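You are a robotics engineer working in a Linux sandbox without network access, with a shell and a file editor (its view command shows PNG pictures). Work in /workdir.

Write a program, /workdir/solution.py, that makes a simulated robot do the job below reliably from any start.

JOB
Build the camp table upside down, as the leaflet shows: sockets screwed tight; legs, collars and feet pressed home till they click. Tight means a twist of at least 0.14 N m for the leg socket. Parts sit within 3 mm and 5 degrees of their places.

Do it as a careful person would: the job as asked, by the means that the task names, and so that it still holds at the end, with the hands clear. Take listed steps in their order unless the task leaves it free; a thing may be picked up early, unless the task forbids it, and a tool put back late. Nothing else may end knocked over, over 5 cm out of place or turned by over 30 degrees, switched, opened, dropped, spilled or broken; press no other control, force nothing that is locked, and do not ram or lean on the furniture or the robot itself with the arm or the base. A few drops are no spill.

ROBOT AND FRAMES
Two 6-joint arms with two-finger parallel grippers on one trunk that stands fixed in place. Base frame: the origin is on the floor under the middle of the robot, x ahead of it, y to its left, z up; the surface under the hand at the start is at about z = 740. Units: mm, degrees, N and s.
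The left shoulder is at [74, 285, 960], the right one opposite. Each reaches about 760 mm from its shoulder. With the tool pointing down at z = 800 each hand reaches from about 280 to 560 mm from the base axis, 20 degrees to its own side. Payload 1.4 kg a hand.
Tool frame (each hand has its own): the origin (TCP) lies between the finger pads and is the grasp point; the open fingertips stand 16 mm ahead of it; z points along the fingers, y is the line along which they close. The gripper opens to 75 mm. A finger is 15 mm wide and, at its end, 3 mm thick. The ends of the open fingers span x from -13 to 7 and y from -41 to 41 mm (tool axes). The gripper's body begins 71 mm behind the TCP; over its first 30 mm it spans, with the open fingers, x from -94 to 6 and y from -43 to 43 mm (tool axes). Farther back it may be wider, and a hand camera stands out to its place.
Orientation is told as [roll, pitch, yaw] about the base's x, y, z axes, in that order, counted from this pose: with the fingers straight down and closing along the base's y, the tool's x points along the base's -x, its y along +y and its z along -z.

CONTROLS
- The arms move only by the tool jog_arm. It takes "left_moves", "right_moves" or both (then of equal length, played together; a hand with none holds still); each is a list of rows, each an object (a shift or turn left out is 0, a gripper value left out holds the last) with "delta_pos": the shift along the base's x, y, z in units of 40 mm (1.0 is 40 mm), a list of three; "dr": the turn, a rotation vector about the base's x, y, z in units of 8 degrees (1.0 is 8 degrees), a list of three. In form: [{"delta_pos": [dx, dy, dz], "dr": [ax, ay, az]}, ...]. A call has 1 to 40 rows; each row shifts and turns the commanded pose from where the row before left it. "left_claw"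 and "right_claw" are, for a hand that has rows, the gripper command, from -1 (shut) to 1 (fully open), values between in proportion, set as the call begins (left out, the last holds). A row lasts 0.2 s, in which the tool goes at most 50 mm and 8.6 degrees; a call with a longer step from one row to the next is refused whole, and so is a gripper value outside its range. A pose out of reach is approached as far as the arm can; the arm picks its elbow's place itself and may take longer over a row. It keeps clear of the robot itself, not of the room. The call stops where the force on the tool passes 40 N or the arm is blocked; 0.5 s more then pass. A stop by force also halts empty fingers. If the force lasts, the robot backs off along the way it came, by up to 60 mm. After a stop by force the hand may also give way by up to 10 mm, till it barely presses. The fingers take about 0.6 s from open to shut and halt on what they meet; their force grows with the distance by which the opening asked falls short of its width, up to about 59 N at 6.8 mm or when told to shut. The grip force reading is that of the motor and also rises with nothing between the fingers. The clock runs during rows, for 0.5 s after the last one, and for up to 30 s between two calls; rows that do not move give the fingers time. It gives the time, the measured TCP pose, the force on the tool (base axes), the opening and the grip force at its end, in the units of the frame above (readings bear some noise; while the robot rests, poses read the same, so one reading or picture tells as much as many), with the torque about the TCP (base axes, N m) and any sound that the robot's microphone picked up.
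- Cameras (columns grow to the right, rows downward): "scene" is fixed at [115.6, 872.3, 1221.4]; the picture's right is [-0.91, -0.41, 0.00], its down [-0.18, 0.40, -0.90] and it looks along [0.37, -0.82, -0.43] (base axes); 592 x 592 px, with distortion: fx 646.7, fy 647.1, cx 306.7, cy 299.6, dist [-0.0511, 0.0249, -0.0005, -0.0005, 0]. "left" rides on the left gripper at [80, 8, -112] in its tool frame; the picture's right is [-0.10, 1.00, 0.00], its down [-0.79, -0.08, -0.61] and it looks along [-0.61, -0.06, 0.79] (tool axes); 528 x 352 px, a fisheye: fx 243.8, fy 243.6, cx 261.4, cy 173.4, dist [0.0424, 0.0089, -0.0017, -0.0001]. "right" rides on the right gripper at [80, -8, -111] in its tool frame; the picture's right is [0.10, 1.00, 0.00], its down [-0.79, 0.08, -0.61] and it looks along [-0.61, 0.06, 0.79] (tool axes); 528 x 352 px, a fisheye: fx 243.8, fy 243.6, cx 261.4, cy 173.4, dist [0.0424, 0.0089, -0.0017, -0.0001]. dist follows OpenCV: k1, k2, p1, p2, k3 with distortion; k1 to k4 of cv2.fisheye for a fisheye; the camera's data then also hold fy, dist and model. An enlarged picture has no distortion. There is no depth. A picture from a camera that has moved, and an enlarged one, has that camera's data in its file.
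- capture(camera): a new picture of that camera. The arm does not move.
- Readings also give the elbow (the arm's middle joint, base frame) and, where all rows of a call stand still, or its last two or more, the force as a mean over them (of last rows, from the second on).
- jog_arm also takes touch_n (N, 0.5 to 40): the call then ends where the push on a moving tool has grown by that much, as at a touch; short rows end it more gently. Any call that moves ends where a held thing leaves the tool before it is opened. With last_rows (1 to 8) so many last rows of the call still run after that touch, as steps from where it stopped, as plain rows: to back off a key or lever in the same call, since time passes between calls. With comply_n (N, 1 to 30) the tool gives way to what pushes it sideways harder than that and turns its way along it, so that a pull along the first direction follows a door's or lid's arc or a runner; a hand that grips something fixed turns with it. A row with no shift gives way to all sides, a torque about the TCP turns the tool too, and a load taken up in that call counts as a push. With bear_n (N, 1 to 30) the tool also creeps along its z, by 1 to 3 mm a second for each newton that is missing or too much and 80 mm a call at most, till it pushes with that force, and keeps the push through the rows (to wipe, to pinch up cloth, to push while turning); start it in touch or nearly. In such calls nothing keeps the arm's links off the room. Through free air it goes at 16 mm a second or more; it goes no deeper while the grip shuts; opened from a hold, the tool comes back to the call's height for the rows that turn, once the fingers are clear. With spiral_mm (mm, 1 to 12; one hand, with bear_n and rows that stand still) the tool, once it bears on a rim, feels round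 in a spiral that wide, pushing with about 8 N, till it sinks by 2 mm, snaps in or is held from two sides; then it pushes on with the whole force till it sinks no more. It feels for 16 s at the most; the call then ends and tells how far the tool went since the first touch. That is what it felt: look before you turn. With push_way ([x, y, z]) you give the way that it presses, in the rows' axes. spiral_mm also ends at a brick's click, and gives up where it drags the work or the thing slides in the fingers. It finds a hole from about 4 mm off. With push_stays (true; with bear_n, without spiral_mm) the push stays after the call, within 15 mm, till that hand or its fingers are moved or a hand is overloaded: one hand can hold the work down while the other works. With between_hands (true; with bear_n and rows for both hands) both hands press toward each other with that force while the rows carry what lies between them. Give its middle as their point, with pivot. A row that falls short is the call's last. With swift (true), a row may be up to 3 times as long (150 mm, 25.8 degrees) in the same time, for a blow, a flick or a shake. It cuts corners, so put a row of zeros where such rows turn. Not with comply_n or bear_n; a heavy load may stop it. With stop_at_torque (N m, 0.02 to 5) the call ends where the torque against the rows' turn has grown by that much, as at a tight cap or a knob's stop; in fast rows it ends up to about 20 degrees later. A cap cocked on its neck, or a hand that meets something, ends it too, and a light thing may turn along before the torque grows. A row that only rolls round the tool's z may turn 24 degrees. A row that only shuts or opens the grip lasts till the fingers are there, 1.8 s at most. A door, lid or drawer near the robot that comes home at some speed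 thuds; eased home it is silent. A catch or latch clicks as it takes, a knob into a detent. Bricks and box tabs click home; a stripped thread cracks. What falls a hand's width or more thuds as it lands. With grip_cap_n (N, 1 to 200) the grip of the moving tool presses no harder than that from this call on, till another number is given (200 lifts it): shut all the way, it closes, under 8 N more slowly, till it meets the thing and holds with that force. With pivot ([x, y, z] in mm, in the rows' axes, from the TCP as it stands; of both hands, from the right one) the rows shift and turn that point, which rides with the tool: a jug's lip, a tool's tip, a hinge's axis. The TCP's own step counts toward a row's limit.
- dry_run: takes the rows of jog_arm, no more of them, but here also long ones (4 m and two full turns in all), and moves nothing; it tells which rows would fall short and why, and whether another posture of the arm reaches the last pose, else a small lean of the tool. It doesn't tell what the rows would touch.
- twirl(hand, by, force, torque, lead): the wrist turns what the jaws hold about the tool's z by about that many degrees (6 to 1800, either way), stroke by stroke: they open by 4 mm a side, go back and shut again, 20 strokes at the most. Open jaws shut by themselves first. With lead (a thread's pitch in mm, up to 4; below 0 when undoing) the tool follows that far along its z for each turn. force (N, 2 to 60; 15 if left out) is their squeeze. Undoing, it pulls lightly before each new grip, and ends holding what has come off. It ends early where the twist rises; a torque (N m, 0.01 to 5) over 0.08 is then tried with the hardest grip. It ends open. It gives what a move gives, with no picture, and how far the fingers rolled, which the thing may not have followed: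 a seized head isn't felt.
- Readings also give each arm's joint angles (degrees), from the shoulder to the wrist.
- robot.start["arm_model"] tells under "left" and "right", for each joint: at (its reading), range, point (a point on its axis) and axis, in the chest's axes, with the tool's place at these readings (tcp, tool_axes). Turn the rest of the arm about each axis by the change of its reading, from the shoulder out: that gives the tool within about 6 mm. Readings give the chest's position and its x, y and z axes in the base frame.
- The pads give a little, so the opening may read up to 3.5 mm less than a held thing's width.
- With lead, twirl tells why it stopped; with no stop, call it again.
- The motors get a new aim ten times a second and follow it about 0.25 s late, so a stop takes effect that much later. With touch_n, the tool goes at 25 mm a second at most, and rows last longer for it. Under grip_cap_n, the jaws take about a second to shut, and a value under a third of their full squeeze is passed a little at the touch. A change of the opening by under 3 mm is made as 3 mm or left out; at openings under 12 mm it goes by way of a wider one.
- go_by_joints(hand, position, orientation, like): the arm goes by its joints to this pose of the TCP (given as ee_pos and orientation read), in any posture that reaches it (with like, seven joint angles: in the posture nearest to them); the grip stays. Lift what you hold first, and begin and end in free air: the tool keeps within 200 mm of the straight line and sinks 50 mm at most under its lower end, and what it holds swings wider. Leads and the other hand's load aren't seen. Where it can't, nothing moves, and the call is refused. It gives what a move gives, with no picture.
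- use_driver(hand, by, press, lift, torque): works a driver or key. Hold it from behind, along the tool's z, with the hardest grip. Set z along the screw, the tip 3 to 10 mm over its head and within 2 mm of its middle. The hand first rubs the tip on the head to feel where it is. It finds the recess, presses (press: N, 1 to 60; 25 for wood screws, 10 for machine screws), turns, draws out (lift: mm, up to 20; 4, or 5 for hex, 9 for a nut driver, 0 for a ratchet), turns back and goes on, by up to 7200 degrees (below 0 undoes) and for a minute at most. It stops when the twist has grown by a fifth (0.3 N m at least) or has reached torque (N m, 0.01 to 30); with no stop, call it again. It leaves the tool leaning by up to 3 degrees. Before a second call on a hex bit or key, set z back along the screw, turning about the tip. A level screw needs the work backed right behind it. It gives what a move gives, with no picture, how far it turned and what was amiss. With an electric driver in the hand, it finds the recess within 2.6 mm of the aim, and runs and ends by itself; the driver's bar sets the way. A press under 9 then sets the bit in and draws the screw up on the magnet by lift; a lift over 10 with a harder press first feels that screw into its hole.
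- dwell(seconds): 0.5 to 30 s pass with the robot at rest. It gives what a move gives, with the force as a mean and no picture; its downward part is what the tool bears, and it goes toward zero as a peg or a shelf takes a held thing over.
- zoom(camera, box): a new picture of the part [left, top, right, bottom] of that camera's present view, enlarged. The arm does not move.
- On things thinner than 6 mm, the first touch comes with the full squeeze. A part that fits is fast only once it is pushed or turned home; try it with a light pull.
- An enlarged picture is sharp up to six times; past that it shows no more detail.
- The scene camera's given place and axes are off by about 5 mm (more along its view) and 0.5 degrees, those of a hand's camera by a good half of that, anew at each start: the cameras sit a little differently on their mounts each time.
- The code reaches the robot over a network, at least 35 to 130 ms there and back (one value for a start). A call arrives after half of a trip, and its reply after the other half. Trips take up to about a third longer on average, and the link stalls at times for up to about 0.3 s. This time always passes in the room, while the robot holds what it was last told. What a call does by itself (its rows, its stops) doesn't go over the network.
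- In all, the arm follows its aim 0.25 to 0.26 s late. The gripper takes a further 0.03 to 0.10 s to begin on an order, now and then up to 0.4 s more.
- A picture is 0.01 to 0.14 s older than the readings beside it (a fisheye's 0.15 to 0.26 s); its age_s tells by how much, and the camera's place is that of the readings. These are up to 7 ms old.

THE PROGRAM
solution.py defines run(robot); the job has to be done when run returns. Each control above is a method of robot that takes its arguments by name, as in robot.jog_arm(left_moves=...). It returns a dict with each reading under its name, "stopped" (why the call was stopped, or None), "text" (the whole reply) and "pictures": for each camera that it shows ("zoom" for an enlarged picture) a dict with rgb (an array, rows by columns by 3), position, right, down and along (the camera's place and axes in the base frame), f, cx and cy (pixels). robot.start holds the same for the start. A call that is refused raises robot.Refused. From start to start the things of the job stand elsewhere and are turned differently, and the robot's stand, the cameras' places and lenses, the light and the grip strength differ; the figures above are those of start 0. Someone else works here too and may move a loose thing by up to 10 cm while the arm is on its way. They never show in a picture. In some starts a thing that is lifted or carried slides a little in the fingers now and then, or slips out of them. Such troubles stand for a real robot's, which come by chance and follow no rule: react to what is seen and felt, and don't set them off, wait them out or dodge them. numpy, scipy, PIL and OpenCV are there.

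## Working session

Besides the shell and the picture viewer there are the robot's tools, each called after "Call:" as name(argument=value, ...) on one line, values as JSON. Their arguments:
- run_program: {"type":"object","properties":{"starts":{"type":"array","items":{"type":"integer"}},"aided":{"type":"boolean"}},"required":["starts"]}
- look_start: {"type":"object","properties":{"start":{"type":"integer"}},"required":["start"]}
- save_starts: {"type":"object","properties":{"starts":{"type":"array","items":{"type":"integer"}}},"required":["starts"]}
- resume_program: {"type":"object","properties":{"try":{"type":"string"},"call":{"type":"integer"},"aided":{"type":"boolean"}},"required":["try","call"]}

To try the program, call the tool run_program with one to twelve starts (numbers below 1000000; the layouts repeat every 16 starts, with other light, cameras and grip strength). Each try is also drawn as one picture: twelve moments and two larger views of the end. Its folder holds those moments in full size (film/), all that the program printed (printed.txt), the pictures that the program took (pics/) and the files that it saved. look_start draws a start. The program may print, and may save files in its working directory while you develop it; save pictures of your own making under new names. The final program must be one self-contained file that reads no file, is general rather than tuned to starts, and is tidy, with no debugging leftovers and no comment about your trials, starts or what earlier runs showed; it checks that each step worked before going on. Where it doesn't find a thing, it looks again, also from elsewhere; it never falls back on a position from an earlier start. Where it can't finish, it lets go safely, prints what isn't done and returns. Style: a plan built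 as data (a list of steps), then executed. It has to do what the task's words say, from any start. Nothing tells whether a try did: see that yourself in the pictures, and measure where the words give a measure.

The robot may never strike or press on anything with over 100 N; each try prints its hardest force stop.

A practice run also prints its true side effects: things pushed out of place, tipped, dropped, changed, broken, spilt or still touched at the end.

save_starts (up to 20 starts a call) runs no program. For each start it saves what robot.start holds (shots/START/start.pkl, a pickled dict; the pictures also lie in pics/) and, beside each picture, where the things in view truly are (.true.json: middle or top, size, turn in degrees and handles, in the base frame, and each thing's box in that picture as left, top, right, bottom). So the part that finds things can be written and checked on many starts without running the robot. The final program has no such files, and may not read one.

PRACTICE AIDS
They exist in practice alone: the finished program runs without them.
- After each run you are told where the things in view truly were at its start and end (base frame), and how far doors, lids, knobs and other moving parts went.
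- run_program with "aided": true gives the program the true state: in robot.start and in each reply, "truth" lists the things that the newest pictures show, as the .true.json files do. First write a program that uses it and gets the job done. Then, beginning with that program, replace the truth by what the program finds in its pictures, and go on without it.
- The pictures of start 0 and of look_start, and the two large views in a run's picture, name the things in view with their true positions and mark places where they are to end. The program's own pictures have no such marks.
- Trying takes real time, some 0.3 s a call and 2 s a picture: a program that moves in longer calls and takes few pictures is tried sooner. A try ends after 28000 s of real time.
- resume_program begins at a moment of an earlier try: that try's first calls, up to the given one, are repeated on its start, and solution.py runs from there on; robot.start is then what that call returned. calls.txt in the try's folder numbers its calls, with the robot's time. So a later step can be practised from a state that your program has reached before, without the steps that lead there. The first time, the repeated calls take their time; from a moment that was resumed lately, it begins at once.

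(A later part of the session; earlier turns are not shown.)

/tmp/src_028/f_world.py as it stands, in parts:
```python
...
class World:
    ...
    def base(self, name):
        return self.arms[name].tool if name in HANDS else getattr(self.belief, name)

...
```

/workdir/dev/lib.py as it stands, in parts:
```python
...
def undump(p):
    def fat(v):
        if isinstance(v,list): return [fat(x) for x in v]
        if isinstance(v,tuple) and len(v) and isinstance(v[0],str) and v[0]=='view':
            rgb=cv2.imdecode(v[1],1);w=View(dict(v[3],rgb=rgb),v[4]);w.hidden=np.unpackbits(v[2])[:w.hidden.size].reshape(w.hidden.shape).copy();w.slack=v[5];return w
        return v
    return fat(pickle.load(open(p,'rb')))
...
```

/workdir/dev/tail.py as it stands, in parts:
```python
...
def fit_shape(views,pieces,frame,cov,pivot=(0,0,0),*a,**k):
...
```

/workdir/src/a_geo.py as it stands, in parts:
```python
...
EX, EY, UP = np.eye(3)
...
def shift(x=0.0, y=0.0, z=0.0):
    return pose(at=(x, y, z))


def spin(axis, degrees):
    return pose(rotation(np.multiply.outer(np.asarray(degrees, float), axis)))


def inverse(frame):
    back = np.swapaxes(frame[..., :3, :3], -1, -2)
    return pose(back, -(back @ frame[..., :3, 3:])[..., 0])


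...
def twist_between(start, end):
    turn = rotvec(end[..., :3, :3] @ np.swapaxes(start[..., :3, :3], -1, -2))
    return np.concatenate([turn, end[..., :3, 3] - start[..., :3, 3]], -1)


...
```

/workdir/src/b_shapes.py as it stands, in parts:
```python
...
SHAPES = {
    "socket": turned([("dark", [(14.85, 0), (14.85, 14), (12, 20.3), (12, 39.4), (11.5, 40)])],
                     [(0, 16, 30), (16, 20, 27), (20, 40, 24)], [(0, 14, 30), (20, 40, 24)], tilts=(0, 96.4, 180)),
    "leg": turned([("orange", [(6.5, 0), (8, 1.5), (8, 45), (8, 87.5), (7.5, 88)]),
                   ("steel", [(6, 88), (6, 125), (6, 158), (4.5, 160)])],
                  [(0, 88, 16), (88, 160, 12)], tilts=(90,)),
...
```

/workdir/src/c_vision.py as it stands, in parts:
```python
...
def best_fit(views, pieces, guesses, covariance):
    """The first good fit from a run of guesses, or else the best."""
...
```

```bash
cd /workdir; export OMP_NUM_THREADS=1 OPENBLAS_NUM_THREADS=1; cat > /tmp/l.py <<'E'
exec(open('/workdir/dev/base.py').read())
for f in sorted(glob.glob('/workdir/runs/028_start*/dump/*gauge_*brace.pkl')):
    views,kind,frame,cov,pivot=undump(f);sh=SHAPES[kind]
    a=fit_shape(views,sh.pieces,frame,cov,rounds=4)
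    if a.quality>0.72: continue
    c=best_fit(views,sh.pieces,[frame@shift(z=5)@spin(EY,s)@shift(z=-5) for s in (0,-4,4,-8,8)],cov)
    t=lambda x:twist_between(np.eye(4),inverse(frame)@x.frame).round(1)
    print(f.split('start')[1][:13],kind[0],len(views),f'q{a.quality:.2f}',t(a),f'q{c.quality:.2f}',t(c) if c.quality>a.quality+0.005 else '')
E
python /tmp/l.py; grep -n 'SETBACK no clear path\|FAILED.*no clear path' runs/028_start*/out.txt | cut -c1-150 | head -20
```

```text
32/dump/0750_ l 2 q0.67 [-3.9 -0.3 -0.1 -3.8  0.5 -0.2] q0.67 
32/dump/0797_ l 2 q0.72 [-0.   0.6  0.6  1.2  1.2  1. ] q0.72 
32/dump/0801_ l 4 q0.71 [ 0.4  0.8  0.1  1.9 -0.8 -0.5] q0.72 [ 0.3  0.9  0.1  1.9 -0.8 -0.5]
32/dump/0858_ s 4 q0.69 [ 3.3  1.7 -0.4 -0.9 -1.  -3.4] q0.81 [ 3.1  1.6 -0.3 -0.8 -1.  -3.8]
32/dump/0902_ s 4 q0.70 [-0.1  0.6 -0.5  0.8 -1.3 -1.5] q0.77 [-0.1 -1.  -0.4  1.  -1.1 -1.9]
33/dump/1027_ l 2 q0.57 [ 2.6  0.7  0.5  1.4 -1.   0.5] q0.68 [ 2.2  0.7 -0.2  2.3 -0.4  0.6]
34/dump/0725_ l 2 q0.67 [ 0.1 -0.9 -0.1 -0.8 -0.4  0.3] q0.67 
35/dump/0871_ l 2 q0.61 [ 5.2  1.4  1.3 -1.2 -0.2 -3.2] q0.64 [ 4.8  2.5  0.1 -1.1  1.9  0.7]
35/dump/0875_ l 4 q0.64 [ 5.9  0.9  0.4 -2.4  3.2 -2.9] q0.64 
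35/dump/1006_ s 4 q0.66 [-0.1  0.4  0.2  1.4  0.9 -1.6] q0.66 
37/dump/0921_ l 2 q0.54 [ 0.4  2.6 -0.6 -2.4  2.7  0.6] q0.63 [-0.   4.6 -0.1 -3.   2.   3.4]
37/dump/0926_ l 4 q0.38 [ 0.   2.5 -0.5 -0.9  0.6 -0.6] q0.52 [ 0.3  4.6  1.1 -3.9  0.1  2.2]
37/dump/0930_ l 6 q0.35 [-0.1  2.8  0.3 -2.  -0.4  0.3] q0.49 [ 0.2  4.1  1.7 -4.1 -1.1  1. ]
37/dump/0934_ l 7 q0.36 [-0.1  3.1 -0.4 -1.4  0.4  0.8] q0.62 [-0.6  5.5  1.2 -3.9 -0.1  5. ]
37/dump/0968_ l 2 q0.40 [ 1.3  1.2 -0.9  0.4 -2.5  3. ] q0.40 
37/dump/0972_ l 4 q0.32 [ 2.   1.3 -0.8 -0.7 -1.9  2.9] q0.32 
37/dump/0976_ l 6 q0.28 [ 3.4  1.6 -0.4 -3.1 -0.2  2.2] q0.28 
37/dump/0980_ l 8 q0.31 [ 2.6  1.2 -1.  -0.5 -1.8  2.5] q0.31 
37/dump/1016_ l 2 q0.64 [-0.9 -2.3 -0.6  0.5 -0.1 -0.1] q0.76 [-1.3 -2.1 -1.1  0.8  0.5  0.1]
37/dump/1020_ l 4 q0.57 [-1.8 -2.6 -1.1  1.5 -0.   0.3] q0.57 
37/dump/1063_ s 2 q0.65 [ 1.2  1.2  0.2  1.1 -0.1 -2.1] q0.65 
37/dump/1067_ s 4 q0.70 [-0.1  1.4  0.   1.3  0.  -1.6] q0.70 
38/dump/0704_ l 4 q0.64 [ 2.7 -1.3 -1.7  0.  -0.5 -1.5] q0.64 
38/dump/0751_ l 2 q0.70 [ 0.9 -0.5 -0.8 -1.2  0.3  0.1] q0.77 [ 1.1 -2.2  0.9 -0.2 -4.4 -1.9]
38/dump/0755_ l 4 q0.59 [ 0.8 -1.5 -0.4 -1.7 -0.1 -2. ] q0.68 [ 1.1 -2.6 -0.1 -1.6 -0.4 -5.6]
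39/dump/0805_ l 2 q0.56 [-1.1 -1.6 -0.5  1.  -0.6 -1.4] q0.76 [-1.6 -3.4 -0.6  1.9 -1.3 -3.4]
39/dump/0851_ s 3 q0.64 [-4.6  2.4 -0.6 -3.8 -2.1 -1.8] q0.78 [-4.4  3.4 -1.1 -4.1 -2.7 -4.1]
40/dump/0773_ l 4 q0.65 [ 0.4  0.5 -0.6  0.3  0.2 -1.8] q0.73 [-1.9  1.  -0.4 -0.4  0.7 -1.2]
41/dump/0837_ l 2 q0.64 [-1.  -2.8  0.3  0.6 -3.   0.1] q0.64 
41/dump/0841_ l 4 q0.63 [-1.1 -2.6 -1.7  0.6  1.3 -0.3] q0.63 
41/dump/0878_ l 1 q0.65 [ 0.4 -3.6  0.2  1.2 -1.5  1.2] q0.67 [ 0.8 -4.2 -0.2  0.9 -2.3  2. ]
41/dump/0882_ l 3 q0.50 [ 4.4 -4.   0.5  0.1 -0.7 -0.4] q0.68 [ 1.4 -3.5  0.3  2.  -1.4  0.8]
42/dump/0887_ l 4 q0.58 [-0.3 -0.8 -0.7 -0.6  1.3 -0.7] q0.70 [ 0.  -2.6 -0.4 -0.3  0.8 -2.9]
42/dump/0975_ s 4 q0.70 [-0.6 -0.6  0.8  0.6 -1.7 -1.2] q0.70 
42/dump/0998_ s 4 q0.68 [ 0.3  1.4 -0.7  0.3  1.2  0.4] q0.69 [-0.2 -0.6 -0.1  0.3  0.3  0.2]
43/dump/0789_ l 2 q0.64 [-2.7  0.8  1.2 -2.4  1.7  0. ] q0.64 
43/dump/0793_ l 4 q0.67 [ 2.7 -0.6  0.1 -1.4 -0.7  1.9] q0.67 
43/dump/0835_ l 4 q0.65 [ 0.1 -3.1  0.   0.4 -1.1 -0.8] q0.66 [ 0.  -3.1  0.   0.4 -1.2 -0.9]
runs/028_start33/out.txt:807:[800 1506]         SETBACK no clear path for the left arm
runs/028_start33/out.txt:808:[800 1506] FAILED _perform2 leg/2 no clear path for the left arm
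runs/028_start33/out.txt:817:[801 1509]         SETBACK no clear path for the left arm
runs/028_start33/out.txt:818:[801 1509] FAILED _perform2 leg/2 no clear path for the left arm
runs/028_start34/out.txt:896:[812 1506]         SETBACK no clear path for the left arm
runs/028_start34/out.txt:897:[812 1506] FAILED _perform2 collar/1 no clear path for the left arm
runs/028_start34/out.txt:906:[813 1511]         SETBACK no clear path for the left arm
runs/028_start34/out.txt:907:[813 1511] FAILED _perform2 collar/3 no clear path for the left arm
runs/028_start38/out.txt:2391:[1631 4390]         SETBACK no clear path for the left arm
runs/028_start38/out.txt:2392:[1631 4390] FAILED _perform2 foot/1 no clear path for the left arm
runs/028_start38/out.txt:2401:[1633 4399]         SETBACK no clear path for the right arm
runs/028_start38/out.txt:2402:[1633 4399] FAILED _perform2 foot/0 no clear path for the right arm
runs/028_start38/out.txt:2487:[1700 4495]         SETBACK no clear path for the right arm
runs/028_start38/out.txt:2488:[1700 4495] FAILED _perform2 foot/2 no clear path for the right arm
runs/028_start38/out.txt:2613:[1798 4612]         SETBACK no clear path for the right arm
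runs/028_start38/out.txt:2614:[1798 4612] FAILED _perform2 foot/0 no clear path for the right arm
runs/028_start38/out.txt:2623:[1799 4618]         SETBACK no clear path for the right arm
runs/028_start38/out.txt:2624:[1799 4618] FAILED _perform2 foot/3 no clear path for the right arm
runs/028_start38/out.txt:2633:[1800 4623]         SETBACK no clear path for the right arm
runs/028_start38/out.txt:2634:[1800 4623] FAILED _perform2 foot/2 no clear path for the right arm
```

```bash
cd /workdir; ls; wc -l src/*; ls runs | tail -30
```

```text
build.py
dev
pics
runs
shots
solution.py
src
src_old
start0
survey.py
tile.py
   199 src/a_geo.py
   139 src/b_shapes.py
   356 src/c_vision.py
   174 src/d_belief.py
   239 src/e_arm.py
   226 src/f_world.py
   386 src/g_plan.py
   100 src/h_find.py
   534 src/i_skills.py
  2353 total
023_start7
024_start7
025_start7
026_start7
027_start16
027_start17
027_start18
027_start19
027_start20
027_start21
027_start24
027_start25
027_start27
027_start28
027_start29
027_start30
028_start32
028_start33
028_start34
028_start35
028_start36
028_start37
028_start38
028_start39
028_start40
028_start41
028_start42
028_start43
029_start0
029_start11
```

```bash
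cd /workdir; cat src/i_skills.py
```

```text
# ---------------------------------------------------------------- the work

THREAD = 1080.0
LIGHT_GRIP, FIRM_GRIP = 9.0, 30.0
HANDY_RANGE = (335.0, 560.0)
ATTEMPTS = 6


@dataclass(frozen=True)
class Step:
    kind: str
    slot: int
    action: str


class Builder:
    def __init__(self, robot):
        pictures = robot.start["pictures"]
        seats = {hand: inverse(read_pose(robot.start, hand)) @ camera_pose(pictures[hand]) for hand in HANDS}
        self.link, self.belief = Link(robot), Belief(seats)
        self.arms = {hand: Arm(self.link, hand, self.belief) for hand in HANDS}
        self.world = World(self.belief, self.arms)
        self.last_seen, self.clicks_counted = None, 0

    # ---- getting about

    def other(self, arm):
        return self.arms["left" if arm.hand == "right" else "right"]

    def nearer_arm(self, point):
        return self.arms["left" if point[1] > 60 else "right"]

    def travel(self, arm, joints):
        if not self.attempt(self.park, self.other(arm)):
            self.park(arm)
            self.park(self.other(arm))
        self.drive(arm, joints)

    def drive(self, arm, joints):
        part = self.world.held(arm.hand)
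        for margin in (18, 12, 7):
            path = find_path(self.world, arm.hand, joints, arm.width, part and (part.kind, part.local), margin)
            if path is not None:
                return arm.follow(path, 2 * margin)
        raise Setback(f"no clear path for the {arm.hand} arm")

    def park(self, arm, postures=PARKED):
        if norm(arm.joints - postures[arm.hand]) > 8:
            self.drive(arm, postures[arm.hand])

    def back_off(self, arm):
        arm.aim, arm.grasp = arm.reading, None
        arm.slide(self.world.standoff(arm.hand, arm.tool))

    # ---- looking

    def look(self, arm, view=None):
        """Corrects the belief from a picture, a wide one unless given, allowing for the top having been pushed."""
        view, belief = view or arm.capture(), self.belief
        state, covariance = belief.state.copy(), belief.covariance.copy()
        self.world.mask(view)
        for pushed in (0, 5, 15, 15):
            belief.loosen("top", pushed * np.array([0.3, 1, 1]))
            if belief.observe(view, arm.hand, arm.joints):
                return view
            if pushed == 15 and (top := find_top([view], BOARD_HEIGHT)) is not None:
                belief.state[belief.slots["top"]] = top[:3]
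        belief.state, belief.covariance = state, covariance
        return view

    def watch(self, arm):
        """Has the other hand see where this one has pushed the top; returns how far it was turned clockwise."""
        watcher, before = self.other(arm), self.belief.value("top")[0]
        self.belief.loosen("top", [1.5, 3, 3])
        self.look(watcher, watcher.zoom(carry(self.belief.top, block((*-TOP_HALF, 0), (*TOP_HALF, 0)))))
        return before - self.belief.value("top")[0]

    def lookouts(self, arm, targets, distance, count, eyes=(), skip=(), beside=None):
        """Takes a hand's camera to several views of some points and yields each wide picture."""
        eyes = list(eyes)
        for _ in range(count):
            for joints in viewpoints(self.world, arm.hand, targets, distance, eyes, skip, beside)[:3]:
                try:
                    (self.drive if beside else self.travel)(arm, joints)
                except Setback:
                    continue
                view = self.look(arm)
                eyes.append(view.frame[:3, 3])
                yield view
                break

    def close_up(self, arm, points, skip):
        view = arm.zoom(points)
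        self.world.mask(view, skip, view.distance(np.mean(points, 0)) + 5)
        return view

    def get_bearings(self):
        """Finds the top, and calibrates both arms and their cameras against it."""
        scene = self.link.call("capture", camera="scene")["pictures"]["scene"]
        views = [View(scene, camera_pose(scene))] + [arm.capture() for arm in self.arms.values()]
        for arm in self.arms.values():
            if find_top(views, BOARD_HEIGHT) is None:
                arm.follow([WATCHING[arm.hand]], 20)
                views.append(arm.capture())
        if (top := find_top(views, BOARD_HEIGHT)) is None:
            raise Setback("the table top can't be found")
        self.belief.begin(top)
        for hand, arm in self.arms.items():
            middle = self.belief.top[:3, 3] + (0, -60 * SIDE[hand], 0)
            fits = [arm.find_fingers() for _ in self.lookouts(arm, [middle], 260, 4)]
            if not any(fit.quality > 0.45 for fit in fits):
                raise Setback(f"the {hand} fingers don't stand out in the pictures")
            self.belief.eyes[hand] = inverse(max(fits, key=lambda fit: fit.quality).frame) @ self.belief.seats[hand]
        if norm((self.belief.top - self.belief.board)[:3, 3]) > 12:
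            raise Setback("the pictures of the board and the top don't agree")

    def missing(self, kinds):
        return [kind for kind in kinds if sum(part.kind == kind for part in self.world.parts) < STOCK[kind]]

    def inspect(self, arm, view, focus=None):
        """Notes the missing parts that a wide picture shows; returns what may be one as (quality, place, eye).

        A fair fit is enough at the focus, which has been seen before.
        """
        world, doubts = self.world, []
        for point, kinds in suspects(world, view):
            if not self.missing(kinds) or world.room(balls(point, 0)) < 5 or len(doubts) > 8:
                continue
            close = view if SHAPES[kinds[0]].long else self.close_up(arm, point + block((-44, -44, -12), (44, 44, 20)), ())
            kind, fit = identify(world, close, point, kinds)
            middle, share = carry(fit.frame, SHAPES[kind].middle), shown(close, kind, fit.frame)
            seen_before = focus is not None and norm((middle - focus)[:2]) < 25
            overlaps = world.room(np.vstack([carry_balls(fit.frame, part_balls(kind)), balls(middle, 3)])) < -3
            if overlaps or not self.missing([kind]):
                continue
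            if fit.quality > FAIR_FIT[kind] + 0.13 * (not seen_before) and share > (0.5 if seen_before else 0.85):
                world.parts.append(Part(kind))
                world.put(world.parts[-1], fit.frame)
            else:
                doubts.append((fit.quality, middle, view.frame[:3, 3]))
        return doubts

    def survey(self, kinds):
        """Looks over the table, then again at whatever was in doubt, until all parts of these kinds are known."""
        def look_at(target, eyes=(), focus=None):
            for arm in (self.nearer_arm(target), self.other(self.nearer_arm(target))):
                for view in self.lookouts(arm, [target], 220, 1, eyes) if self.missing(kinds) else ():
                    return self.inspect(arm, view, focus)
            return []

        places, doubts = [carry(self.belief.board, (x, y, 0)) for x, y in SURVEY], []
        if self.last_seen is not None:
            near = np.r_[self.last_seen[:2], BOARD_HEIGHT]
            places, self.last_seen = sorted([near, *places], key=lambda place: norm(place - near)), None
        for first, last in ((0, 6), (6, None)):
            for place in places[first:last]:
                doubts += look_at(place)
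            for quality, place, eye in sorted(doubts, key=lambda entry: -entry[0])[:6]:
                if quality > 0.45 and self.world.room(balls(place, 0)) > 5:
                    look_at(place, [eye], place)
            doubts = []

    def remeasure(self, arm, part):
        """Measures a part again from where the camera is; returns whether it was seen well."""
        world, shape = self.world, SHAPES[part.kind]
        around = carry(world.frame(part), shape.vertices[::12])
        around = np.vstack([around + step for step in block((-9, -9, -4), (9, 9, 4 if part.slot is None else 25))])
        view = self.close_up(arm, around, [part] + (part.slot is not None) * world.stack(part))
        fit = refit(world, view, part)
        seen = fit.quality > FAIR_FIT[part.kind] - 0.12 and shown(view, part.kind, fit.frame) > 0.25
        if seen:
            world.put(part, fit.frame)
        return seen

    def confirm(self, arm, part):
        """Makes sure with a hand's camera, from several sides if need be, that a part is in its place; else forgets it."""
        world = self.world
        self.belief.loosen("top", [1, 2, 2])
        here = [self.look(arm)] * int(in_view(carry(inverse(arm.tool), [world.middle(part)]), arm.width)[0])
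        views = self.lookouts(arm, [world.middle(part)], 220, 2, [view.frame[:3, 3] for view in here], world.stack(part))
        if not any(self.remeasure(arm, part) for _ in itertools.chain(here, views)):
            self.last_seen = world.middle(part) if self.last_seen is None else self.last_seen
            world.parts.remove(part)
            raise Setback(f"a {part.kind} isn't where it should be")

    def measure_hold(self, arm, part):
        """Measures how a part sits in the fingers, where it may have slid or swung."""
        shape, tool, before = SHAPES[part.kind], arm.tool, self.world.frame(part)
        view = self.close_up(arm, carry(before, shape.vertices[::12]), [part])
        covariance = doubt([0.3, 3, 0.3], [0.7, 0.3, 0.7], tool[:3, :3]) + doubt(0, [0, 0, 2.5])
        fit = fit_shape([view], shape.pieces, before, covariance, inverse(part.local)[:3, 3])
        self.world.put(part, fit.frame, arm.hand)

    def gauge(self, arm, part, supports):
        """Measures a held part against what it goes on, with the other hand's camera as a second eye.

        Returns the covariance of its place across the opening.
        """
        world, shape, shots = self.world, SHAPES[part.kind], []

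        def shoot(viewer):
            for support in supports:
                if in_view(carry(inverse(viewer.tool), [world.mouth(support)]), viewer.width)[0]:
                    around = world.mouth(support) + block((-20, -20, -20), (20, 20, 45))
                    shots.append((self.close_up(viewer, around, [part, *world.stack(support)]), support))

        mouths = np.array([world.mouth(support) for support in supports])
        eyes = [carry(arm.tool, EYE[:3, 3])] if in_view(carry(inverse(arm.tool), mouths), arm.width).any() else []
        fit = Fit(world.frame(part), doubt(1.5, 2.5), np.zeros(0))
        for k, wide in enumerate(self.lookouts(self.other(arm), mouths, 230, 4, eyes, [part, *supports], arm)):
            for viewer in [self.other(arm)] + [arm] * (k == 0):
                shoot(viewer)
            views = []
            for view, support in shots:
                found = anchored(view.without(shape.pieces, world.frame(part), 3), SHAPES[support.kind], world.frame(support))
                if found:
                    found.hidden = view.hidden
                    views.append(found)
            guesses = [arm.tool @ spin(EY, swing) @ part.local for swing in ((0, -4, 4, -8, 8) if shape.long else (0,))]
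            fit = best_fit(views, shape.pieces, guesses, doubt(1.5, 2.5))
            spread = np.linalg.eigvalsh(fit.covariance[3:5, 3:5])[-1] + np.radians(shape.rod) ** 2 * fit.covariance[2, 2]
            repeated = k > 0 and any(angle(eye - mouths.mean(0), wide.frame[:3, 3] - mouths.mean(0)) < 10 for eye in eyes)
            if fit.quality > 0.5 and (spread < (0.55 + 0.15 * k) ** 2 or repeated):
                break
            eyes.append(wide.frame[:3, 3])
        if fit.quality < 0.45:
            return 3.0 * np.eye(2)
        world.put(part, fit.frame, arm.hand)
        return fit.covariance[3:5, 3:5]

    # ---- handling

    def grasp(self, part, move):
        """Comes up to a part, measures it again if it is loose, and closes the fingers on it."""
        arm, grasp, world = self.arms[move.hand], move.grasp, self.world
        arm.grip(grasp.opening)
        standoff = inverse(world.frame(part)) @ world.standoff(arm.hand, world.frame(part) @ move.pick)
        for doubted in (False, True):
            self.travel(arm, self.belief.joints_for(arm.hand, world.frame(part) @ standoff))
            self.look(arm)
            if part.slot is not None or self.remeasure(arm, part) or doubted:
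                break
            self.confirm(arm, part)
        arm.grasp, tool = grasp, world.frame(part) @ move.pick
        arm.slide(world.frame(part) @ standoff @ shift(z=14), 2.5)
        arm.slide(tool, 1.5)
        error = (inverse(arm.tool) @ tool)[:3, 3]
        part.refuge = (part.base, part.local, part.slot)
        part.base, part.local = arm.hand, shift(*error * (1, 0, 1)) @ inverse(move.pick)
        arm.pinch(SHAPES[part.kind].squeeze)
        return arm

    def hold_of(self, arm, part):
        return [replace(arm.grasp, frame=inverse(part.local))]

    def place(self, arm, part, stance):
        """Carries a held part to a stance and lowers it there; returns the tool's pose at which it is all down."""
        world, base = self.world, self.world.ground(stance.frame)
        cost, tool = Stance(world, part, stance.frame, supports=stance.supports, force=stance.force,
                            choices=self.hold_of(arm, part)).best(arm.hand)
        if np.isinf(cost):
            raise Setback(f"the {part.kind} can't be put there as it is held")
        local = inverse(world.base(base)) @ tool @ part.local

        def above(height):
            return moved(world.base(base) @ local, height * UP) @ inverse(part.local)

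        self.travel(arm, self.belief.joints_for(arm.hand, above(stance.rise)))
        part.refuge = (base, local, stance.supports[0].slot if stance.supports else None)
        self.look(arm)
        self.measure_hold(arm, part)
        if not stance.supports:
            arm.slide(above(5), 2.0)
            arm.lower(above(0), -1)
            return above(0)
        mouth, stop = stance.rise - HOVER, THREAD / 300 if part.kind == "socket" else -1
        arm.slide(above(stance.rise), 2.5)
        for _ in range(3):
            covariance = self.gauge(arm, part, stance.supports)
            arm.slide(above(mouth + 3.5), 1.3)
            mouths = np.array([world.mouth(support) for support in stance.supports])
            if arm.seek(above(mouth), mouths, min(6, 0.45 * (mouth - stop)), covariance):
                part.slot = stance.supports[0].slot
                if arm.lower(above(0), stop) < mouth - min(25, (mouth - stop) / 2):
                    return above(0)
            arm.ease()
            arm.slide(above(stance.rise + 10 * bool(SHAPES[part.kind].rod)), 2.5)
            part.slot = None
            self.belief.loosen("top", [0.7, 2, 2])
        raise Setback(f"the {part.kind} didn't go on")

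    def release(self, arm, part, frame):
        """Lets go of a part, which comes to rest at this pose, and backs off."""
        arm.ease()
        arm.grip(arm.grasp.opening)
        self.world.put(part, frame)
        self.back_off(arm)

    def carry_out(self, part, move):
        """Picks a part up and lowers it onto the move's target; returns the arm and the tool's pose there."""
        arm = self.grasp(part, move)
        arm.slide(moved(arm.tool, LIFT * UP))
        return arm, self.place(arm, part, move.target)

    def shift_aside(self, part, move):
        arm, seat = self.carry_out(part, move)
        self.release(arm, part, seat @ part.local)

    def make_room(self, parts):
        """Gets one of some parts that can't be taken out into the open, or else moves what is in its way."""
        for part in parts:
            if move := rough_move(self.world, part):
                return self.shift_aside(part, move)
        for part in parts:
            if other := blocker(self.world, part):
                return self.shift_aside(other, route(self.world, other, havens(self.world, other))[0])
        raise Setback(f"no {parts[0].kind} can be reached")

    def goals(self, part, step):
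        frame = self.belief.top @ home(step.kind, step.slot)
        supports = [self.world.fitted(*support) for support in supports_of(step.kind, step.slot)]
        return [Stance(self.world, part, moved(frame, short * UP), supports=supports, force=16 * (step.action == "press"),
                       extra=short / 25) for short in ((0, 20, 40) if step.action == "thread" else (0,))]

    def deliver(self, step):
        """Starts a part on its seat, regripping and making room as needed; ends holding it there."""
        world, target = self.world, (self.belief.top @ home(step.kind, step.slot))[:3, 3]
        order = {part: norm(world.middle(part) - target) + 200 * world.whim * CHANCE.random() for part in world.parts}
        for _ in range(10):
            if not world.loose(step.kind):
                self.survey([step.kind])
            parts = sorted(world.loose(step.kind), key=lambda part: order.get(part, 0))
            if not parts:
                raise Setback(f"no {step.kind} can be found")
            routes = ((part, route(world, part, self.goals(part, step))) for part in parts)
            part, moves = next(((part, moves) for part, moves in routes if moves), (None, []))
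            if len(moves) == 1:
                return part, *self.carry_out(part, moves[0])
            if moves:
                order[part] = -1
                self.shift_aside(part, moves[0])
            else:
                self.make_room(parts)
        raise Setback(f"no grip takes the {step.kind} to its place")

    def left_on(self, step):
        """The part that an earlier attempt has left on its seat, if any."""
        part = self.world.fitted(step.kind, step.slot)
        if part:
            self.confirm(self.nearer_arm(self.world.middle(part)), part)
        return part

    # ---- fastening

    def bring_in_reach(self, arm, part):
        """Drags the top by the socket on a corner that is hard to reach, where that undoes the turn that tightening gives it."""
        corner = self.world.frame(part)[:3, 3]
        way = np.clip(np.clip(corner[0], *HANDY_RANGE) - corner[0], -55, 55) * EX
        if norm(way) > 15 and np.cross(corner - self.belief.top[:3, 3], way)[2] > 0:
            self.belief.drag_top(corner, arm.drag(way))
            self.look(arm)

    def screw(self, step):
        """Spins a socket down with fingers that slip once it is seated, then tightens it till the top turns along."""
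        world, part, seat = self.world, self.left_on(step), home(step.kind, step.slot)
        if part is None:
            part, arm, _ = self.deliver(step)
            self.bring_in_reach(arm, part)
            self.release(arm, part, self.belief.top @ seat @ shift(z=THREAD / 300))
            self.confirm(self.other(arm), part)
        part.local = seat @ shift(z=max(0.0, THREAD - part.turned) / 300)
        origin = world.frame(part)[:3, 3]
        hand, grasp, spins = longest_stroke(world, part, pose(at=origin))
        arm = self.arms[hand]

        def tools(turns):
            return pose(at=world.frame(part)[:3, 3]) @ spin(UP, spins[0] - turns) @ grasp.frame

        arm.grip(grasp.opening)
        self.travel(arm, self.belief.joints_for(hand, world.standoff(hand, tools(0))))
        self.park(self.other(arm), WATCHING)
        self.look(arm)
        arm.grasp, squeeze, most = grasp, LIGHT_GRIP, part.turned + 2 * THREAD
        while not part.done:
            if part.turned > most:
                raise Setback("the socket doesn't get tight")
            arm.slide(tools(0), 2.0)
            arm.pinch(squeeze)
            run = np.linspace(0, spins[0] - spins[-1], 2 + int((spins[0] - spins[-1]) / 7.5))
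            homeward = np.clip(0.6 * (origin - world.frame(part)[:3, 3]), -4, 4) * (1, 1, 0)
            turned = arm.twist(moved(tools(run), np.outer(run / run[-1], homeward)))
            arm.grip(grasp.opening)
            part.turned += turned
            part.local = seat @ shift(z=max(0.0, THREAD - part.turned) / 300)
            self.watch(arm)
            arm.play(arm.reading_for(tools(run[run < turned + 4][::-1])))
            if part.turned > THREAD + 60:
                arm.slide(tools(0), 2.0)
                arm.pinch()
                for turn in range(8, 37, 4):
                    arm.play([arm.pushing(tools(turn), 1.5)])
                    part.done = self.watch(arm) > 1.5
                    if part.done:
                        break
                arm.play([arm.reading_for(tools(turn))], rest=0)
                arm.grip(grasp.opening)
                squeeze = min(squeeze + 2, 2 * LIGHT_GRIP)
        self.back_off(arm)

    def press(self, step):
        """Presses a part home, harder and harder till it clicks."""
        part = self.left_on(step)
        if part is None:
            part, arm, seat = self.deliver(step)
        else:
            arm = self.grasp(part, firmest_move(self.world, part))
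            seat = arm.tool
        if SHAPES[part.kind].squeeze < FIRM_GRIP:
            arm.pinch(FIRM_GRIP)
        part.done = self.link.clicks > self.clicks_counted or arm.press(seat, TRAVEL[part.kind])
        self.release(arm, part, self.belief.top @ home(step.kind, step.slot))
        if not part.done:
            raise Setback(f"the {part.kind} didn't click")

    def thread(self, step):
        """Slides a brace down two legs."""
        world, part, seat = self.world, self.left_on(step), home(step.kind, step.slot)

        def stuck():
            ends = carry(inverse(seat) @ part.local, np.outer([-1, 1], EX) * SHAPES[part.kind].rod)
            return ends[:, 2].max() > 6

        if part is None or stuck():
            if part is None:
                part, arm, _ = self.deliver(step)
            else:
                arm = self.grasp(part, firmest_move(world, part))
                tool = self.belief.top @ seat @ inverse(part.local)
                if arm.lower(tool, -1) > 6:
                    arm.slide(moved(tool, (TRAVEL[part.kind] + LIFT) * UP), 4.0)
                    part.slot = None
                    self.place(arm, part, self.goals(part, step)[0])
            self.release(arm, part, self.belief.top @ seat)
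            self.confirm(self.other(arm), part)
            if stuck():
                raise Setback(f"the {part.kind} is stuck on the legs")
        part.local, part.done = seat, True

    # ---- the whole job

    def put_away(self, arm, part):
        """Sets a held part down in the handiest place, if need be just as it is held."""
        world, hold, frame = self.world, self.hold_of(arm, part), self.world.frame(part)
        options = list(stages(world, part, world.middle(part), hold))
        options += [Stance(world, part, world.rest(part.kind, moved(frame, spot - world.middle(part))), extra=3, choices=hold)
                    for spot in free_spots(world, part, [world.middle(part)] * 3)]
        stance = min(options, key=lambda stance: stance.best(arm.hand)[0] + world.whim * CHANCE.random())
        self.release(arm, part, self.place(arm, part, stance) @ part.local)

    def free_hand(self, arm):
        """Has a hand let go of what it holds, or see where that has got to if it has slipped out."""
        part = self.world.held(arm.hand)
        arm.ease()
        if part and not arm.holding:
            self.last_seen = self.world.middle(part)
            part.base, part.local, part.slot = part.refuge
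            self.release(arm, part, self.world.frame(part))
            self.confirm(arm, part)
        elif part and part.slot is None:
            self.attempt(arm.slide, moved(arm.tool, 25 * UP))
            self.put_away(arm, part)
        elif part:
            self.release(arm, part, self.world.frame(part))
        elif arm.grasp:
            arm.grip(arm.grasp.opening)
            self.back_off(arm)

    def recover(self):
        """Frees both hands after a setback, and looks for what has gone missing."""
        for arm in list(self.arms.values()) * 4:
            if arm.grasp:
                self.attempt(self.free_hand, arm)
        self.belief.loosen("top", [1.5, 3, 3])
        if self.last_seen is not None:
            self.attempt(self.survey, STOCK)

    def attempt(self, action, *arguments):
        try:
            action(*arguments)
        except Setback as setback:
            print(f"Setback: {setback}.")
            return False
        return True

    def perform(self, step):
        self.clicks_counted = self.link.clicks
        getattr(self, step.action)(step)

    def build(self, plan):
        """Works through the plan, kind by kind; a step that fails is put off and tried another way."""
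        for _, steps in itertools.groupby(plan, lambda step: step.kind):
            waiting = [(step, 0) for step in steps]
            while waiting:
                step, failures = waiting.pop(0)
                if failures == ATTEMPTS:
                    return
                self.world.whim = 0.4 * failures
                if not self.attempt(self.perform, step):
                    waiting.append((step, failures + 1))
                    self.recover()

    def finish(self, plan):
        """Takes the hands out of the way and tells what isn't done."""
        for arm in self.arms.values():
            if not self.world.held(arm.hand):
                self.attempt(self.park, arm)
        undone = [step for step in plan if not getattr(self.world.fitted(step.kind, step.slot), "done", False)]
        print("Not done: " + ", ".join(f"{step.kind} at corner {step.slot}" for step in undone) if undone else "The table is built.")


PLAN = ([Step("socket", slot, "screw") for slot in (1, 0, 2, 3)]
        + [Step("leg", slot, "press") for slot in (1, 0, 3, 2)]
        + [Step("long brace", slot, "thread") for slot in (0, 2)]
        + [Step("short brace", slot, "thread") for slot in (0, 1)]
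        + [Step("collar", slot, "press") for slot in (1, 0, 3, 2)]
        + [Step("foot", slot, "press") for slot in (1, 0, 3, 2)])


def run(robot):
    builder = Builder(robot)
    if any(builder.attempt(builder.get_bearings) for _ in range(3)):
        builder.attempt(builder.survey, STOCK)
        builder.build(PLAN)
    builder.finish(PLAN)
```

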